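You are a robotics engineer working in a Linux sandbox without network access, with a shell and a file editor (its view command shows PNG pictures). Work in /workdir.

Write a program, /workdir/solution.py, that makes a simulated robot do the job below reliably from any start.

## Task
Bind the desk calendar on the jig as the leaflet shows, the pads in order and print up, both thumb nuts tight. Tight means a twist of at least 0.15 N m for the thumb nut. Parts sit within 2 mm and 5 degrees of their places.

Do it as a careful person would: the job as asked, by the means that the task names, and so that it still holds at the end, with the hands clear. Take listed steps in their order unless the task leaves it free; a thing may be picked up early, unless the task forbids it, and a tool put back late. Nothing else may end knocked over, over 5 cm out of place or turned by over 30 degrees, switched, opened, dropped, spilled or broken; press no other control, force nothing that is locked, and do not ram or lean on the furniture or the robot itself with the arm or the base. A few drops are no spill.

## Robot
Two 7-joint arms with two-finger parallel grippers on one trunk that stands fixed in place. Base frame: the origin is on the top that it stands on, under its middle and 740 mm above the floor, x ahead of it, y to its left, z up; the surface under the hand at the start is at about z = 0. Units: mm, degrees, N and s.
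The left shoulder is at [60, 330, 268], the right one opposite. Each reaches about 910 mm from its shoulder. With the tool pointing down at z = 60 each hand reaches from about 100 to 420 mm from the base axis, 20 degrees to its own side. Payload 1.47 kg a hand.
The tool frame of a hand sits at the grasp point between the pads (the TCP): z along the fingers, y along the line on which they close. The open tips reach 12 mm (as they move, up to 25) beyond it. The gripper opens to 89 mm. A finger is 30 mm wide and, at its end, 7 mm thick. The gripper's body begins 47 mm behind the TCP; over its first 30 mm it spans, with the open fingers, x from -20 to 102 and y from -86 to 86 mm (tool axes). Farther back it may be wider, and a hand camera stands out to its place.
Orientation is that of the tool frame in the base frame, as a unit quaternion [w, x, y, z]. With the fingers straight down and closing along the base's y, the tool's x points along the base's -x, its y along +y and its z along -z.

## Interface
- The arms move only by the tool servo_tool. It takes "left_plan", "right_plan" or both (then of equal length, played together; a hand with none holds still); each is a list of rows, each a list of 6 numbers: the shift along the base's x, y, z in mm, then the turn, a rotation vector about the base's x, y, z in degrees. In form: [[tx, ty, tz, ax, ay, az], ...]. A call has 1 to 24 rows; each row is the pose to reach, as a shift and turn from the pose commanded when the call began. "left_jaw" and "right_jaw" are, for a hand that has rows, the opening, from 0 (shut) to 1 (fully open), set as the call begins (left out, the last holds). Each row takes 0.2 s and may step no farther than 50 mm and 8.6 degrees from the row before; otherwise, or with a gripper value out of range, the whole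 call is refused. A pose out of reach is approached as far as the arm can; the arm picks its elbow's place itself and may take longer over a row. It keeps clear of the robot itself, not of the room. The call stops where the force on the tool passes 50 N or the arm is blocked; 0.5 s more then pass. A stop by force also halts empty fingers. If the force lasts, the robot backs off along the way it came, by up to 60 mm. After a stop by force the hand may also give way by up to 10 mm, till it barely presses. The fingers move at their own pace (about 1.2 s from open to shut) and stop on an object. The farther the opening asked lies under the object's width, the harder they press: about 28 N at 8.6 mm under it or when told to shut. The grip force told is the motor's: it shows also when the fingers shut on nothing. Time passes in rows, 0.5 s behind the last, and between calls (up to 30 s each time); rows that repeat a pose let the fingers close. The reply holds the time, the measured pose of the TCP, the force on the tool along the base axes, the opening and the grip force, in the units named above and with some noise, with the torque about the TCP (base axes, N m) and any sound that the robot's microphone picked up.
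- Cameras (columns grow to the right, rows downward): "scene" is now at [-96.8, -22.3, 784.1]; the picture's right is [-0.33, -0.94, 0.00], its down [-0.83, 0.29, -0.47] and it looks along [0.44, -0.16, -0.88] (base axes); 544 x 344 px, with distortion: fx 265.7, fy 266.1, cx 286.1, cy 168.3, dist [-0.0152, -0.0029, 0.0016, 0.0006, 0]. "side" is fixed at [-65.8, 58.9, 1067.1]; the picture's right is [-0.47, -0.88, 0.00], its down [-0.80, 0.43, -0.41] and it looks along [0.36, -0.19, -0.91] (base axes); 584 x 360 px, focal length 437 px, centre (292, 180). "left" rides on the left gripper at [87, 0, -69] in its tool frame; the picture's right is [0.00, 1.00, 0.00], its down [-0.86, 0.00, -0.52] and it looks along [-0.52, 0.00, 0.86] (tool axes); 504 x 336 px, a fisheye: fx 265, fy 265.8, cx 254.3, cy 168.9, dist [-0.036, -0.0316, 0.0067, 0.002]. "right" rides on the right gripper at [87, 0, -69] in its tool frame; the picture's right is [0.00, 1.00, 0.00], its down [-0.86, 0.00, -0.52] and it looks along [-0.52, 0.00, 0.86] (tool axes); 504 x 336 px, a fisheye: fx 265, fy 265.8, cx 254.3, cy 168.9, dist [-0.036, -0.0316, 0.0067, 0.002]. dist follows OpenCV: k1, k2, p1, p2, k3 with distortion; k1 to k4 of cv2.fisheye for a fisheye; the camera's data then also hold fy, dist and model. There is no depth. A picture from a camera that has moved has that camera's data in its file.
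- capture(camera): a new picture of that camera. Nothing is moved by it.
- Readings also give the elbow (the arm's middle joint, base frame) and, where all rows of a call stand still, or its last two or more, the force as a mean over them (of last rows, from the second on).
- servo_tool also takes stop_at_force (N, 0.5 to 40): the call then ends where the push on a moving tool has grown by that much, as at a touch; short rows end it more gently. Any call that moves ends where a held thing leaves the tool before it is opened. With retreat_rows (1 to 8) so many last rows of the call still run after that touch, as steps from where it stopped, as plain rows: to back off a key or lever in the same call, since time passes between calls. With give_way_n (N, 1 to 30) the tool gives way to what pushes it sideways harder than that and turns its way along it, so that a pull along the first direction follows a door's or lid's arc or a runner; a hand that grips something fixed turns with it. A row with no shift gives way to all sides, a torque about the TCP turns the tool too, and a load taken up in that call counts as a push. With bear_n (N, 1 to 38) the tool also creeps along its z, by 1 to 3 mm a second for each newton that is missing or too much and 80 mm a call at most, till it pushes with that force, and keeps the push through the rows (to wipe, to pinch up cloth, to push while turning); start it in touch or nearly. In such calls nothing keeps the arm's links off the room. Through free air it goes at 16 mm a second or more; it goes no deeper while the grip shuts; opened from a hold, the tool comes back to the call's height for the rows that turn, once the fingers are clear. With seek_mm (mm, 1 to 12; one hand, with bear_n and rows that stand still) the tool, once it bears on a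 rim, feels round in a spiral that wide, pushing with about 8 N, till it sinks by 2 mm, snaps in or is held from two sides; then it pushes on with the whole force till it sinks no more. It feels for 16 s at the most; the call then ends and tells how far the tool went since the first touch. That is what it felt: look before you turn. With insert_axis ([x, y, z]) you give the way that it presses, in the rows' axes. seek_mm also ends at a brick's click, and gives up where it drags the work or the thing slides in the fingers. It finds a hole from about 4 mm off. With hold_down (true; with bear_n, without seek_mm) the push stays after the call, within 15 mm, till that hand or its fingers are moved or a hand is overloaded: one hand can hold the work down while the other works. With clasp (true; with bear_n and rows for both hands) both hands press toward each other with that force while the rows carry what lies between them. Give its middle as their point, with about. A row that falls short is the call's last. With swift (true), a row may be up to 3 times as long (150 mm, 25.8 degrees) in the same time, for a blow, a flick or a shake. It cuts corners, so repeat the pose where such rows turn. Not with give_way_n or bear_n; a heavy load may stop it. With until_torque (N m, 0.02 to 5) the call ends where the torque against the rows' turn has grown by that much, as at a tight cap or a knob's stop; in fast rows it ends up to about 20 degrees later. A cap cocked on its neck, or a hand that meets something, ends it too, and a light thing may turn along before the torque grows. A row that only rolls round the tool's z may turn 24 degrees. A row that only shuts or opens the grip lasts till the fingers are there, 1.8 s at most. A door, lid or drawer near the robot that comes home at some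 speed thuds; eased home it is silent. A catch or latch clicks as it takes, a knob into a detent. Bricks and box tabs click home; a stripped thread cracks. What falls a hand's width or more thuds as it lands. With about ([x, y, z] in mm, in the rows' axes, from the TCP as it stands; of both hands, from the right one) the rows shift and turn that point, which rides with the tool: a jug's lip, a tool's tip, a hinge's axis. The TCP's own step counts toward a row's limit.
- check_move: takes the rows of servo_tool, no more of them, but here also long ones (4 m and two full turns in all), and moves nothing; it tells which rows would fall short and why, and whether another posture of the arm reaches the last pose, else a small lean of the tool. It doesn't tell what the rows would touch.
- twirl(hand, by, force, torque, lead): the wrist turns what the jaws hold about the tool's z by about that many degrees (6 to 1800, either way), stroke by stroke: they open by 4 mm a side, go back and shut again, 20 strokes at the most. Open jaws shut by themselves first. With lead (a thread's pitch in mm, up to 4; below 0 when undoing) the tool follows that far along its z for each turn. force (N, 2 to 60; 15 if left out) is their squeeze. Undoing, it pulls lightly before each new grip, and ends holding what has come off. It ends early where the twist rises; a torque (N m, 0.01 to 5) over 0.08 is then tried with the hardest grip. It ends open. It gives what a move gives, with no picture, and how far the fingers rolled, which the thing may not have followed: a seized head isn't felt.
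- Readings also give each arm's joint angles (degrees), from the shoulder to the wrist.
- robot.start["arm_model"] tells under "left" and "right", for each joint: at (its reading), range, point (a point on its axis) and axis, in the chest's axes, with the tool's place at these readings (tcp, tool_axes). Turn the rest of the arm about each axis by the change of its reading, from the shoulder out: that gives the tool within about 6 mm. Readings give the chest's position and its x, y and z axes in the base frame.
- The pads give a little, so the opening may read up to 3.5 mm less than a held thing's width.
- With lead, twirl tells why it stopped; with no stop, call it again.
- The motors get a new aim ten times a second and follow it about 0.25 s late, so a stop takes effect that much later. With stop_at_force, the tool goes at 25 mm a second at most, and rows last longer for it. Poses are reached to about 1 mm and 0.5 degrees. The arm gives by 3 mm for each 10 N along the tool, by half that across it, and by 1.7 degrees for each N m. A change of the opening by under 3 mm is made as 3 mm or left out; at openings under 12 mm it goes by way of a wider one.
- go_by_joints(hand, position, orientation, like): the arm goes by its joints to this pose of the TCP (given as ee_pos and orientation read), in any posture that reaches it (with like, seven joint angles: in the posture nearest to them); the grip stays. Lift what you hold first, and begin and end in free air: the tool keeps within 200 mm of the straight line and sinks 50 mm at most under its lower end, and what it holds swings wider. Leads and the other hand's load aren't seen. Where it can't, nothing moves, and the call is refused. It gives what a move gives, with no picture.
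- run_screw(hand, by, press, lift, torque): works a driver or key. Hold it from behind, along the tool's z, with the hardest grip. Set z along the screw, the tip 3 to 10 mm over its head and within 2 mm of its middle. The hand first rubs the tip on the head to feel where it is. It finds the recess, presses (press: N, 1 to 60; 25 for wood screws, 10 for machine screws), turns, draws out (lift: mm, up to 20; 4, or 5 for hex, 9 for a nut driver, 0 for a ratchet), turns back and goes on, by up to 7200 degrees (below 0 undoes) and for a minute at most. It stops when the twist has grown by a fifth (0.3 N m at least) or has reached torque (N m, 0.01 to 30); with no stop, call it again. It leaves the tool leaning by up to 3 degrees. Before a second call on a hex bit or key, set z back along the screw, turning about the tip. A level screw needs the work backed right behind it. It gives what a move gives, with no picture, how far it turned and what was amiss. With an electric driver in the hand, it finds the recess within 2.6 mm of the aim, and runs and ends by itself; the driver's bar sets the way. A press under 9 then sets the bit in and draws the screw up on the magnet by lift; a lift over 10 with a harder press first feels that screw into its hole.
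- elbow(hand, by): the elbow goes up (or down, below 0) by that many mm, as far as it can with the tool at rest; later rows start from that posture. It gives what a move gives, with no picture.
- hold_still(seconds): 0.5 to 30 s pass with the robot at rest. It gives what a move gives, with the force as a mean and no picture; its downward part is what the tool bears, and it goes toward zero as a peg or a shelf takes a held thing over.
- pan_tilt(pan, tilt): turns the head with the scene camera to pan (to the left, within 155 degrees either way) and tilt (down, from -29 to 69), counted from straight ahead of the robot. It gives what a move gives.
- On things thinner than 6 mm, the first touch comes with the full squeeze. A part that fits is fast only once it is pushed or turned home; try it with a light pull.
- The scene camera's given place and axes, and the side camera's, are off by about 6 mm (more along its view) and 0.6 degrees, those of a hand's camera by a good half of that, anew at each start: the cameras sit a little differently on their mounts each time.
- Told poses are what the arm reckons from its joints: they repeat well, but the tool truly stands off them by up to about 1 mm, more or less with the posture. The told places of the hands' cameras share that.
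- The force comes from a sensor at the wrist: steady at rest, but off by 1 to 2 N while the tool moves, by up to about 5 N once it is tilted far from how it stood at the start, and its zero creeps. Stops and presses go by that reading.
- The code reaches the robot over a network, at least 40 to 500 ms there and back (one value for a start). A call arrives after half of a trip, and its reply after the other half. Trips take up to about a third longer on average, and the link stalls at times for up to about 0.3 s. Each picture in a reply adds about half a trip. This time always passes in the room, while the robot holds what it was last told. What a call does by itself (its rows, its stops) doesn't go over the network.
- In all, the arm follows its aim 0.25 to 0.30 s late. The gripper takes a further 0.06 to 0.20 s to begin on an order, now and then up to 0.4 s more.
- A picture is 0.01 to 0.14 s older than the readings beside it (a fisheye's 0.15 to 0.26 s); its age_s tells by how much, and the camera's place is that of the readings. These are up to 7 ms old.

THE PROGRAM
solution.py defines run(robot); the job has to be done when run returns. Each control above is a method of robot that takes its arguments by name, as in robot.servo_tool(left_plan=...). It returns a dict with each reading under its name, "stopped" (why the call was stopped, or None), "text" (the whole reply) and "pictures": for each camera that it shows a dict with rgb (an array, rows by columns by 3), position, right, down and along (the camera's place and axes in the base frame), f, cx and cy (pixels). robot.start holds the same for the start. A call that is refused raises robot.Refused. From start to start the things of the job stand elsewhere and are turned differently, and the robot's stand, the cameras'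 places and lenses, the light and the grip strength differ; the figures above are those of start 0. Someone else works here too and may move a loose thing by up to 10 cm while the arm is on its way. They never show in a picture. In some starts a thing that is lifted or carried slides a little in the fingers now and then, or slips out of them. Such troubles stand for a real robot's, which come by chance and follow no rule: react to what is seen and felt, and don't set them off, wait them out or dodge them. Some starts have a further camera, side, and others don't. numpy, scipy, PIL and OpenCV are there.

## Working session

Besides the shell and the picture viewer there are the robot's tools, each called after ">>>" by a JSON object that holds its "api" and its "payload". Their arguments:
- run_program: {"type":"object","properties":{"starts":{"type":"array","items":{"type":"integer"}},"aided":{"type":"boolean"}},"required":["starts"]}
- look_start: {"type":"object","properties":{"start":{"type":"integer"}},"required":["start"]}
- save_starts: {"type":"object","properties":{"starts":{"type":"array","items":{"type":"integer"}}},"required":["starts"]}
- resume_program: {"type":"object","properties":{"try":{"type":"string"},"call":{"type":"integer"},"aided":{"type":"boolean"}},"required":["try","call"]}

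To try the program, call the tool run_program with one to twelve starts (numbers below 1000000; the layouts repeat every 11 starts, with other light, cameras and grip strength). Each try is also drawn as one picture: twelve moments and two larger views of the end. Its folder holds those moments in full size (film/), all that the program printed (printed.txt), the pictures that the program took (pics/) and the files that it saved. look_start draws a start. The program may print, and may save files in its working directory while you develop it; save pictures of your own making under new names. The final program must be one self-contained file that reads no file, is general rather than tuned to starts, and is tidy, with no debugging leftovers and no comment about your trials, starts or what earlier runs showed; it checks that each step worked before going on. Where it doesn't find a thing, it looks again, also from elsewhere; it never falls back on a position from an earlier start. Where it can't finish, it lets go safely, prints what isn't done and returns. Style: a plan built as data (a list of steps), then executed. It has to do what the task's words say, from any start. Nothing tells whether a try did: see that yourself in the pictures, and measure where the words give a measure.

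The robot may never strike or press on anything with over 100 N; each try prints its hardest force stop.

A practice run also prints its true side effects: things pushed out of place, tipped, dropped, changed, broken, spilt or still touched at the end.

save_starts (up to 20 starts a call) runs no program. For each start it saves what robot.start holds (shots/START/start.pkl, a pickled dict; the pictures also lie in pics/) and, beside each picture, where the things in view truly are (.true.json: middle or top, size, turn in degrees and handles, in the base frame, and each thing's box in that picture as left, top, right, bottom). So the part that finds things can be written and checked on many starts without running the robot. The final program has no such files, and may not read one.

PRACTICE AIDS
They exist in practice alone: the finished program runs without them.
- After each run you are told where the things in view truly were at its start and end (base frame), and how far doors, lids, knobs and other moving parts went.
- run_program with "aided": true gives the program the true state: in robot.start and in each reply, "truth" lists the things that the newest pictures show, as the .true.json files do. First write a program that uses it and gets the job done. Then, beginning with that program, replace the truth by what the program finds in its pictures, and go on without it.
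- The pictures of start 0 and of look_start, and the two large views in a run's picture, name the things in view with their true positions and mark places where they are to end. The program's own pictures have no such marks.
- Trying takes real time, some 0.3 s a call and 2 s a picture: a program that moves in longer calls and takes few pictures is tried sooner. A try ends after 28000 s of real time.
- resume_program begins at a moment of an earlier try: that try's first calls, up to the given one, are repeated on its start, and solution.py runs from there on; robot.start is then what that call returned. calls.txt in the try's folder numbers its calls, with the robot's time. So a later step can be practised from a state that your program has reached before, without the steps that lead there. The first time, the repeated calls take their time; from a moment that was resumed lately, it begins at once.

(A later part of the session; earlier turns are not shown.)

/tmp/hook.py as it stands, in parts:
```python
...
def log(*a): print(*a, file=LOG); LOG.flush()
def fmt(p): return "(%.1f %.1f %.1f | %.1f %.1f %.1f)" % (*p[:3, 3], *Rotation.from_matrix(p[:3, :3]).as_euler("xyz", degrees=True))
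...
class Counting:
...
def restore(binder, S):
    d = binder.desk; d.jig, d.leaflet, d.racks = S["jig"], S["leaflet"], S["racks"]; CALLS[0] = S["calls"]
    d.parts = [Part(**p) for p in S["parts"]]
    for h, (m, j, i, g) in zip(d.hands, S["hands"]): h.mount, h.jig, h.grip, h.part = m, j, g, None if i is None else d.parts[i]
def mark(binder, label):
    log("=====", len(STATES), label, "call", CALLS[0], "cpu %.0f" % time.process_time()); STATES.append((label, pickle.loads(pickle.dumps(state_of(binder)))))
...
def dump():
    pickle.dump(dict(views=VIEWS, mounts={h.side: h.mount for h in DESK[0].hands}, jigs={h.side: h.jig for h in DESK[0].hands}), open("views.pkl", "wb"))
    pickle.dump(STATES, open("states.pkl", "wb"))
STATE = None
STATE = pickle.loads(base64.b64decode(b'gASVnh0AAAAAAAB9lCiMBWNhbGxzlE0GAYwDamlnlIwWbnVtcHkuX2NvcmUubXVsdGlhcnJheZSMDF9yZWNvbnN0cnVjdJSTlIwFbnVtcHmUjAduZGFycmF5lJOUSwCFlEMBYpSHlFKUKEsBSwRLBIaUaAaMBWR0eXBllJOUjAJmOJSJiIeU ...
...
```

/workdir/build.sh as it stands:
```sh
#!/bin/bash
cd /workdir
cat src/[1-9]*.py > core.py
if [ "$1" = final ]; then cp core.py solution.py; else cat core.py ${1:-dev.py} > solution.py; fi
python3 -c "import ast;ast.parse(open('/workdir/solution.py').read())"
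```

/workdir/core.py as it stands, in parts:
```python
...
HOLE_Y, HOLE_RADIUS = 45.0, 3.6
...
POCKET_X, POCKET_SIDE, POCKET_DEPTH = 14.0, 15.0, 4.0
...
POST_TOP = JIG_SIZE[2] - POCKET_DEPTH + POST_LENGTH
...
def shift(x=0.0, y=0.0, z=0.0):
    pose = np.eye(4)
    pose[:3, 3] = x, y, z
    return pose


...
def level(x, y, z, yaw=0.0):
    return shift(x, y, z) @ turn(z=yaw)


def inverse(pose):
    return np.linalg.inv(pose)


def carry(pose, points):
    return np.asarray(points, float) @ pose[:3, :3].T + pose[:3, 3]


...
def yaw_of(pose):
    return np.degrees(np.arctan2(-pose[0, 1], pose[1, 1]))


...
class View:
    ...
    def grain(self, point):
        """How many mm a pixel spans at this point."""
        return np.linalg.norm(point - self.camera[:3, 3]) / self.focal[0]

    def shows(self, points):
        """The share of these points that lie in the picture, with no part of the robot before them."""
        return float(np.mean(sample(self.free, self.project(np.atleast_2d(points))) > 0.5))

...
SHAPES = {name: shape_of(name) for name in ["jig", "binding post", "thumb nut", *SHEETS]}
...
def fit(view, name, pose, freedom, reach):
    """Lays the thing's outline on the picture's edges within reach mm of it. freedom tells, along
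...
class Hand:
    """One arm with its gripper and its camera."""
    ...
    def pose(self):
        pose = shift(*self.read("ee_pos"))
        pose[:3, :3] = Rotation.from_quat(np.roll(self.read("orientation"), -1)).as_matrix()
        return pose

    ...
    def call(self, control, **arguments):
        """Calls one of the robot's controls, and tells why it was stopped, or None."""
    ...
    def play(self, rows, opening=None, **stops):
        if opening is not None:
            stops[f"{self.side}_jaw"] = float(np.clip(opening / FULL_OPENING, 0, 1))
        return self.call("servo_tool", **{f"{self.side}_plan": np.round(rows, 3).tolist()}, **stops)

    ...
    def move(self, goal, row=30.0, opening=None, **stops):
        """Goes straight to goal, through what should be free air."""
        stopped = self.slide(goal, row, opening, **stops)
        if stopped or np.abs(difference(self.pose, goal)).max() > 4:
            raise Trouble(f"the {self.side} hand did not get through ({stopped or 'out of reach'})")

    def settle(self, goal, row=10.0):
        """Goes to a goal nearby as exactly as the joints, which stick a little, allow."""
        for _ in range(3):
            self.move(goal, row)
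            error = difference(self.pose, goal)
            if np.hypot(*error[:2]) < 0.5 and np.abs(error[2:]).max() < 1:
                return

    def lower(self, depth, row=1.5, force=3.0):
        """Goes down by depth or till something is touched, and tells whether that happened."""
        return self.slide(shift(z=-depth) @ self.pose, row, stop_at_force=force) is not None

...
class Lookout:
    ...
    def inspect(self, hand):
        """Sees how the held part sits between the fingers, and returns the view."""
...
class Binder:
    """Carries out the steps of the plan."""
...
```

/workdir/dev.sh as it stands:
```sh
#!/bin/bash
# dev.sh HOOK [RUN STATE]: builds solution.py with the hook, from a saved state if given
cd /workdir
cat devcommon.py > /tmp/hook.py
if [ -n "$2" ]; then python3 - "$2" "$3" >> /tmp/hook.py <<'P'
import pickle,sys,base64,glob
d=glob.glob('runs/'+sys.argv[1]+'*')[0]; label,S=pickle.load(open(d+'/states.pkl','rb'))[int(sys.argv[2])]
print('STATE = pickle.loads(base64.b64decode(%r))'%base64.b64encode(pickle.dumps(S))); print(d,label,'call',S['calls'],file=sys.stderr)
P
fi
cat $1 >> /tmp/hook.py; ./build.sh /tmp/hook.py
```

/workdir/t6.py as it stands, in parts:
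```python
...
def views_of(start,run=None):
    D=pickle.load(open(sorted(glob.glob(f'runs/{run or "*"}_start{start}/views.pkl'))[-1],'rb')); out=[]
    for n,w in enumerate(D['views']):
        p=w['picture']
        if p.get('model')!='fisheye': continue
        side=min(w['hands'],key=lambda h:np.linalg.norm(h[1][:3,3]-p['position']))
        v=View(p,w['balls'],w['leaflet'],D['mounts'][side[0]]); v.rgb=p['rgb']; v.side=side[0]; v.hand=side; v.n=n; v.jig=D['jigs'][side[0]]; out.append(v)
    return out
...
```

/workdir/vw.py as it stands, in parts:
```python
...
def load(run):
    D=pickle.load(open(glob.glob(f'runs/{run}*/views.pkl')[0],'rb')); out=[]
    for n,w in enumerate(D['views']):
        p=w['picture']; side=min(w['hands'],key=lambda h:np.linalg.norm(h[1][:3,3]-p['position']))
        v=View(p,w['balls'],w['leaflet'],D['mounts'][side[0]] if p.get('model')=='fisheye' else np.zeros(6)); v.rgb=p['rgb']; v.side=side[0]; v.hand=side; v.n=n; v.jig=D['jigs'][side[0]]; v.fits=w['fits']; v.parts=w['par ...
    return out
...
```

View /tmp/m.png

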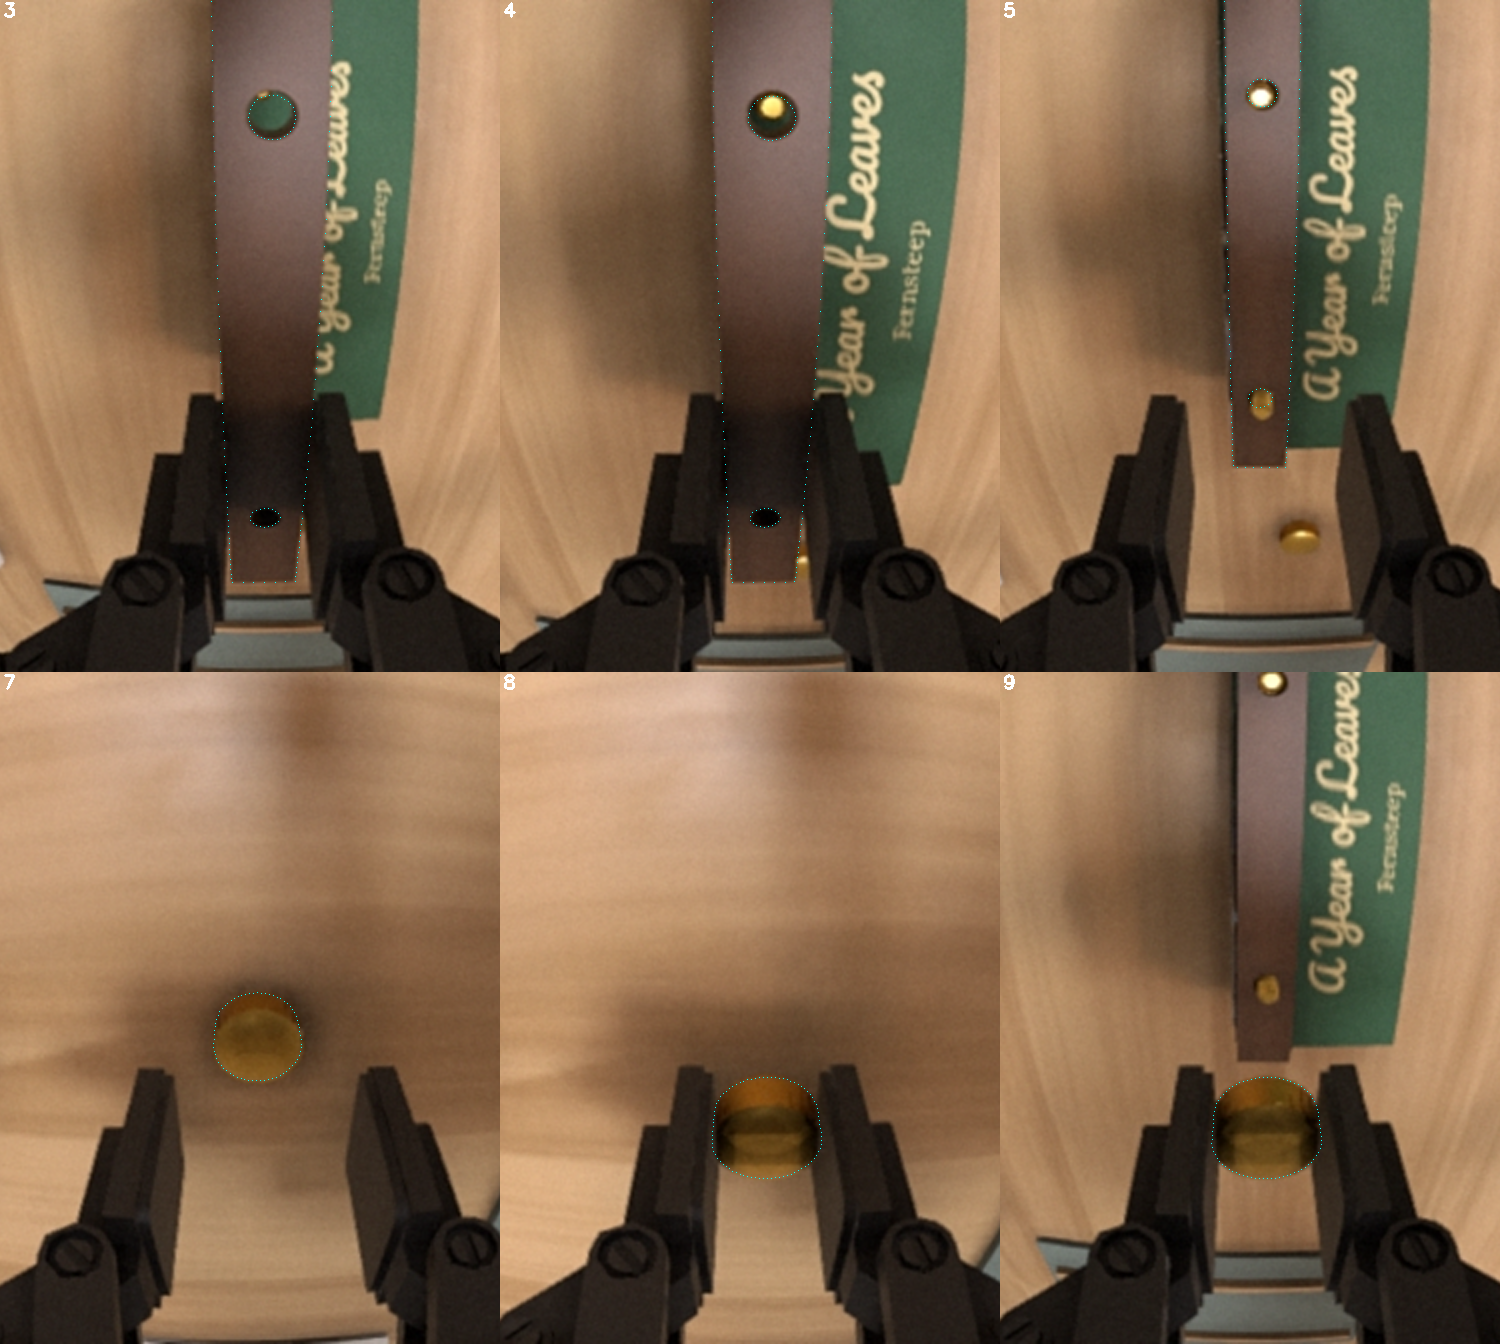

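```bash
cd /workdir && python3 - <<'E'
from vw import *
for run,sel in (('015',range(10)),('010',range(23,40))):
  V=load(run)
  for n in sel:
    v=V[n]; T=inverse(v.hand[1])@v.told
    print(n,v.side,v.hand[1][:3,3],T[:3,3],Rotation.from_matrix(T[:3,:3]).as_euler('xyz',degrees=True), [(inverse(v.told)@p)[:3,3] for nm,p in v.fits if nm==v.hand[4]][-1:])
E
```

```text
0 left [206.3 -68.2 150.3] [ 85.79  -0.36 -69.1 ] [-31.34   0.04  89.91] []
1 left [203.9 -66.   62.4] [ 85.14  -0.44 -70.  ] [-31.14  -0.03  89.98] []
2 left [204.9 -64.8  53.9] [ 85.22  -0.04 -69.4 ] [-31.16  -0.02  89.98] [array([ -0.01,   2.26, 115.4 ])]
3 left [ 299.7 -149.5  149.9] [ 85.3   -0.06 -69.64] [-31.21  -0.08  89.95] [array([  0.06,   2.2 , 115.94])]
4 left [ 301.1 -150.4  116.2] [ 85.4   -0.76 -69.62] [-31.1   -0.01  89.95] [array([  0.06,   2.2 , 116.29])]
5 left [ 299.9 -150.   136.6] [ 85.09  -0.28 -69.58] [-31.17  -0.04  89.96] []
6 left [276.4  20.7 149.8] [ 86.22   0.91 -69.95] [-31.08   0.14  89.85] []
7 left [275.2  21.7  63.3] [ 86.54   1.52 -69.82] [-31.16   0.02  89.94] []
8 left [274.1  22.4  53.6] [ 86.4    1.5  -69.41] [-31.19  -0.02  90.02] [array([ -0.07,  22.31, 128.31])]
9 left [ 302.2 -128.   150. ] [ 85.51  -0.02 -69.26] [-31.22  -0.02  89.97] [array([ -0.1 ,  22.34, 128.16])]
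23 left [ 397.7 -100.1  149.5] [ 85.08   0.15 -70.14] [-31.12  -0.14  89.74] []
24 left [397.6 -97.6  89.5] [ 85.54   0.63 -69.59] [-31.24   0.05  89.94] []
25 left [396.2 -98.   79.5] [ 85.77   0.8  -69.19] [-31.2   -0.04  90.03] [array([ -0.07,   5.04, 147.52])]
26 left [ 304.9 -129.5  149.3] [ 86.24   1.33 -69.79] [-31.18  -0.03  89.88] [array([ -0.06,   5.31, 148.92])]
27 left [ 304.2 -152.2   84.2] [ 86.46   1.55 -69.66] [-31.17   0.07  90.05] [array([ -0.05,   5.26, 147.88])]
28 left [ 391.7 -259.   149.1] [ 85.96   0.98 -70.18] [-31.23  -0.08  89.9 ] []
29 left [ 390.5 -259.3   90.2] [ 86.14   1.23 -69.72] [-31.16   0.05  90.  ] []
30 left [ 389.7 -258.6   80. ] [ 86.1    1.39 -68.98] [-31.19  -0.03  89.88] [array([  0.01,   5.54, 148.8 ])]
31 left [ 303.6 -220.1  149.6] [ 87.24   0.01 -70.31] [-31.22   0.02  89.8 ] [array([ -0.06,   5.39, 150.6 ])]
32 left [ 303.6 -202.3   84.7] [ 86.36   1.39 -69.76] [-31.14   0.08  89.96] [array([ -0.15,   5.43, 148.19])]
33 right [ 347.4 -454.6  149.6] [ 86.99  -1.   -69.69] [-31.23  -0.03  90.  ] []
34 right [ 346.8 -455.8   71. ] [ 87.06  -1.05 -69.77] [-31.14  -0.1   89.88] []
35 right [ 347.2 -455.9   61.2] [ 86.83  -1.29 -69.59] [-31.18  -0.03  89.99] [array([ -0.13,  28.69, 121.36])]
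36 right [ 282.2 -175.1  150. ] [ 86.42  -1.16 -69.76] [-31.11   0.05  90.  ] [array([ -0.11,  28.23, 120.9 ])]
37 right [ 282.2 -174.9  107.5] [ 86.8   -1.06 -69.97] [-31.27  -0.06  89.99] [array([ -0.15,  28.25, 120.89])]
38 right [ 281.8 -174.3   87.9] [ 86.81  -1.46 -69.72] [-31.19   0.01  90.01] [array([ -0.1 ,  28.71, 121.43])]
39 right [ 281.7 -174.   131.1] [ 86.51  -1.36 -69.65] [-31.09  -0.09  89.99] []
```

```bash
cd /workdir && python3 - <<'E'
from vw import *
for i in (0,1,2,13,25):
    S=pickle.load(open(f'shots/{i}/start.pkl','rb'))
    for s in('left','right'):
        h=Hand(None,s,S); p=S['pictures'][s]; print(i,s,carry(inverse(h.pose),p['position']),end=' ')
    print()
print(p['position'],p['right'],p['along'])
# jig refits per view using told camera vs tool-derived camera
from t6 import views_of
for st in (12,18):
  for side in('left','right'):
    A=[];B=[]
    for v in views_of(st)[:22]:
        if v.side!=side or v.shows(carry(v.jig,SHAPES['jig'][0][0]))<.7 or v.grain(v.jig[:3,3])>1.1: continue
        s=fit(v,'jig',v.jig,(3,3,1,0,0,1),3); A.append(s.pose[:2,3]); B.append(s.pose[:2,3]+(carry(v.hand[1],[86.5,0,-69.5])-v.told[:3,3])[:2])
    print(st,side,len(A),np.std(A,0),np.std(B,0))
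E
```

```text
0 left [ 86.3   1.3 -69.9] 0 right [ 85.5    0.16 -69.5 ] 
1 left [ 85.8  -0.8 -69.6] 1 right [ 87.4   -0.94 -69.5 ] 
2 left [ 86.7  -1.  -69.6] 2 right [ 87.6   0.2 -69.7] 
13 left [ 87.9   -0.58 -69.6 ] 13 right [ 87.5   1.  -69.6] 
25 left [ 86.   -0.9 -69.2] 25 right [ 87.2   -0.54 -69.6 ] 
[ 267.  -495.1  424.1] [0. 1. 0.] [ 0.52  0.   -0.86]
12 left 8 [0.25 0.18] [0.3 0.2]
12 right 8 [0.13 0.26] [0.15 0.4 ]
18 left 8 [0.21 0.25] [0.33 0.22]
18 right 8 [0.15 0.22] [0.27 0.38]
```

```bash
cd /workdir && cat > dev_nut2.py <<'E'
def run(robot):
    b = Binder(Counting(robot)); restore(b, STATE); h = b.desk.hands[0]
    try:
        nut = lambda: inverse(h.jig) @ h.pose @ inverse(h.grip)
        seat = level(POCKET_X, HOLE_Y, POST_TOP, yaw_of(nut()))
        h.move(h.jig @ shift(z=10) @ seat @ h.grip, 20.0)
        b.eyes.inspect(h)
        h.settle(h.jig @ shift(z=4) @ seat @ h.grip)
        h.lower(14, 1.0, 4.0); log("nut", fmt(nut()))
        b.eyes.inspect(h)
        for _ in range(3):
            h.play([[0, 0, 0, 0, 0, -8 * k] for k in range(1, 9)], bear_n=5); log("nut", fmt(nut()))
        h.play([[0, 0, k * .5, 0, 0, 0] for k in range(1, 9)], stop_at_force=4); log("nut", fmt(nut()))
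        b.eyes.inspect(h)
        mark(b, "engaged")
        for _ in range(4):
            h.call("twirl", hand="left", by=720, torque=0.25, lead=1.0); log("nut", fmt(nut()))
            b.eyes.inspect(h); log("nut", fmt(nut()))
    except Exception:
        traceback.print_exc(limit=-2)
    dump()
E
./dev.sh dev_nut2.py 015 3
```

```text
runs/015_start0 nut call 298
```

>>> {"api": "resume_program", "payload": {"try": "015_start0", "call": 298}}

```text
start 0: the program ran to its end; ended at 708 s after 19 calls; force stops 0; side effects: none; picture: runs/016_start0/film.png
truly, at the start (base frame, mm): back board middle [345.0, -456.0, 19.0], turned -83.0 degrees; orange pad middle [241.0, 215.0, 20.0], turned -91.0 degrees; yellow pad middle [437.0, -444.0, 20.0], turned -83.0 degrees; pink pad middle [427.0, 212.0, 20.0], turned -91.0 degrees; blue pad middle [252.0, -467.0, 20.0], turned -83.0 degrees; green cover middle [334.0, 214.0, 19.0], turned -91.0 degrees; walnut header bar middle [205.0, -90.0, 5.0], turned -87.0 degrees; binding post middle [384.0, -262.0, 25.0], turned -76.0 degrees; binding post middle [393.0, -104.0, 25.0], turned 145.0 degrees; thumb nut middle [114.0, -30.0, 7.0], turned 180.0 degrees; thumb nut middle [275.0, 21.0, 7.0], turned -56.0 degrees; leaflet middle [591.0, -110.0, 133.0], turned -90.0 degrees; pad board middle [345.0, -456.0, 9.0], turned -83.0 degrees; pad board middle [334.0, 214.0, 9.0], turned -91.0 degrees; pocket notebook middle [597.0, -580.0, 6.0], turned -86.0 degrees
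truly, at the end (base frame, mm): back board middle [282.0, -175.0, 31.0], turned -89.0 degrees; orange pad middle [282.0, -175.0, 36.0], turned -89.0 degrees; yellow pad middle [282.0, -175.0, 42.0], turned -89.0 degrees; pink pad middle [283.0, -175.0, 48.0], turned -89.0 degrees; blue pad middle [282.0, -175.0, 54.0], turned -89.0 degrees; green cover middle [282.0, -176.0, 58.0], turned -89.0 degrees; walnut header bar middle [300.0, -175.0, 64.0], turned -89.0 degrees; binding post middle [300.0, -220.0, 51.0], turned -90.0 degrees; thumb nut middle [114.0, -30.0, 7.0], turned 180.0 degrees; thumb nut middle [300.0, -130.0, 75.0], turned 126.0 degrees; pad board middle [345.0, -456.0, 9.0], turned -83.0 degrees; leaflet middle [591.0, -110.0, 133.0], turned -90.0 degrees; pad board middle [334.0, 214.0, 9.0], turned -91.0 degrees; pocket notebook middle [597.0, -580.0, 6.0], turned -86.0 degrees
```

```bash
cd /workdir; ls runs | tail -3; sed "s/left joints allow[^|]*|//" runs/016_start0/log.txt | cut -c1-330
```

```text
014_start0
015_start0
016_start0
299 531s servo l (3, [-1.6, -0.6, -34.9, 0.1, -0.1, -0.0])  -> (300.4 -128.5 115.0 | 0.1 -0.2 90.3) F [-0.3, 1.0, -0.4] M [-0.13, -0.04, 0.0] o 22.7 
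300 capture {'camera': 'left'} view 0
    fit inspect thumb nut (300.7 -128.2 86.5 | 0.1 -0.3 90.2) d [ 0.25  0.14  0.22  0.39  0.01 -0.  ] shown 0.55 sup 0.94 open 0.00 miss 0.28
301 533s servo l (2, [-0.4, 0.0, -6.5, -0.3, -0.1, 0.0])  -> (299.4 -128.2 108.6 | 0.1 -0.2 90.3) F [-0.4, 0.7, -0.7] M [-0.1, -0.05, 0.0] o 22.7 
302 534s servo l (2, [0.6, -0.3, -0.1, -0.3, -0.1, 0.0])  -> (300.4 -128.4 108.8 | -0.4 -0.1 90.3) F [-0.3, 0.9, -0.7] M [-0.13, -0.04, 0.0] o 22.7 
303 537s servo l (16, [0.0, 0.0, -14.0, 0.0, 0.0, 0.0]) {'stop_at_force': 4.0} -> (300.4 -128.9 102.5 | -0.4 -0.1 90.3) F [-0.7, 0.5, 0.2] M [-0.16, -0.01, 0.0] o 22.7 stopped in row 10 (left hand): the force on the tool changed by as much as was asked; the commanded pose now lies on the row's line, as far along as the tool got
    text:  stopped in row 10 (left hand): the force on the tool changed by as much as was asked; the commanded pose now lies on the row's line, as far along as the tool got
nut (14.5 44.6 74.0 | -0.4 -0.1 90.2)
304 capture {'camera': 'left'} view 1
    fit inspect thumb nut (301.1 -129.0 74.2 | -0.2 -0.6 90.2) d [ 0.17 -0.33  0.27  0.52  0.2   0.  ] shown 0.58 sup 0.92 open 0.00 miss 0.36
305 540s servo l (8, [0, 0, 0, 0, 0, -64]) {'bear_n': 5} -> (300.8 -129.8 102.4 | -0.4 0.3 26.2) F [-1.9, 1.6, 4.8] M [-0.09, 0.04, 0.02] o 22.7 
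nut (14.4 42.7 74.1 | -0.2 -0.2 26.1)
306 542s servo l (8, [0, 0, 0, 0, 0, -64]) {'bear_n': 5} -> (300.6 -130.0 102.1 | -0.6 -0.3 -38.1) F [-1.6, 1.0, 6.0] M [-0.21, -0.02, 0.02] o 22.7 
nut (13.7 42.7 73.8 | -0.4 -0.9 -38.2)
307 545s servo l (8, [0, 0, 0, 0, 0, -64]) {'bear_n': 5} -> (300.2 -128.8 101.5 | -0.4 0.0 -102.1) F [-0.4, 0.2, 1.6] M [-0.17, -0.03, 0.01] o 22.7 
nut (13.1 44.9 73.2 | -0.2 -0.5 -102.2)
308 547s servo l (8, [0.0, 0.0, 4.0, 0.0, 0.0, 0.0]) {'stop_at_force': 4} -> (300.3 -128.4 103.2 | -0.5 0.1 -101.9) F [-0.7, 0.8, -2.5] M [-0.14, 0.02, 0.0] o 22.7 
nut (13.2 45.3 74.9 | -0.3 -0.4 -102.0)
309 capture {'camera': 'left'} view 2
    fit inspect thumb nut (300.4 -126.0 74.9 | -0.4 -0.7 -102.0) d [ 0.83  2.03  0.   -0.25  0.2   0.  ] shown 0.56 sup 0.77 open 0.00 miss 0.54
===== 0 engaged call 309 cpu 1
310 606s twirl l  {'by': 720, 'torque': 0.25, 'lead': 1.0} -> (300.3 -130.7 101.9 | -0.3 -0.6 78.1) F [0.1, 1.4, -0.4] M [-0.2, 0.02, 0.0] o 34.9 
    text: fingers rolled: 720.0 | strokes: 6
nut (13.8 40.6 73.6 | -0.2 -1.5 78.0)
311 capture {'camera': 'left'} view 3
    fit inspect thumb nut (299.9 -131.8 72.7 | -0.7 -0.4 78.0) d [-0.27  0.9  -0.88 -1.07 -0.19 -0.01] shown 1.00 sup 0.89 open 0.00 miss 0.43
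nut (13.5 41.5 72.7 | -0.7 -0.4 78.0)
312 657s twirl l  {'by': 720, 'torque': 0.25, 'lead': 1.0} -> (298.6 -129.7 99.7 | -0.7 -0.7 77.5) F [0.0, 1.3, -0.2] M [-0.17, 0.0, 0.0] o 34.9 
    text: fingers rolled: 720.0 | strokes: 6
nut (12.0 42.5 70.5 | -1.0 -0.6 77.4)
313 capture {'camera': 'left'} view 4
    fit inspect thumb nut (299.9 -131.3 70.2 | -1.1 -0.1 77.4) d [ 1.5  -0.5  -0.29 -0.44  0.03 -0.01] shown 1.00 sup 0.93 open 0.00 miss 0.42
nut (13.5 42.0 70.2 | -1.1 -0.1 77.4)
314 695s twirl l  {'by': 720, 'torque': 0.25, 'lead': 1.0} -> (299.2 -130.0 98.7 | 0.2 -0.9 11.7) F [0.2, 1.1, 0.0] M [-0.16, 0.04, 0.0] o 34.6 the twist at the wrist rose to the torque asked for
    text: fingers rolled: 441.0 | strokes: 5 | stopped: the twist at the wrist rose to the torque asked for
nut (11.8 42.0 69.2 | -0.1 -0.3 11.6)
315 capture {'camera': 'left'} view 5
    fit inspect thumb nut (297.9 -129.2 68.6 | 0.2 0.3 11.6) d [-0.32  2.1  -0.63  0.23  0.71  0.  ] shown 1.00 sup 0.82 open 0.00 miss 0.48
nut (11.5 44.1 68.6 | 0.2 0.3 11.6)
316 708s twirl l  {'by': 720, 'torque': 0.25, 'lead': 1.0} -> (298.7 -129.8 98.5 | 0.3 -0.8 -0.6) F [0.3, 1.6, -0.2] M [-0.23, 0.05, 0.0] o 33.6 the twist at the wrist rose to the torque asked for
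    text: fingers rolled: 8.0 | strokes: 2 | stopped: the twist at the wrist rose to the torque asked for
nut (11.1 44.6 68.4 | 0.3 0.5 -0.7)
317 capture {'camera': 'left'} view 6
    fit inspect thumb nut (297.8 -128.5 68.6 | 0.7 0.3 -0.7) d [ 0.22  0.24  0.23  0.34 -0.13 -0.  ] shown 1.00 sup 0.85 open 0.00 miss 0.40
nut (11.3 44.8 68.6 | 0.7 0.3 -0.7)
```

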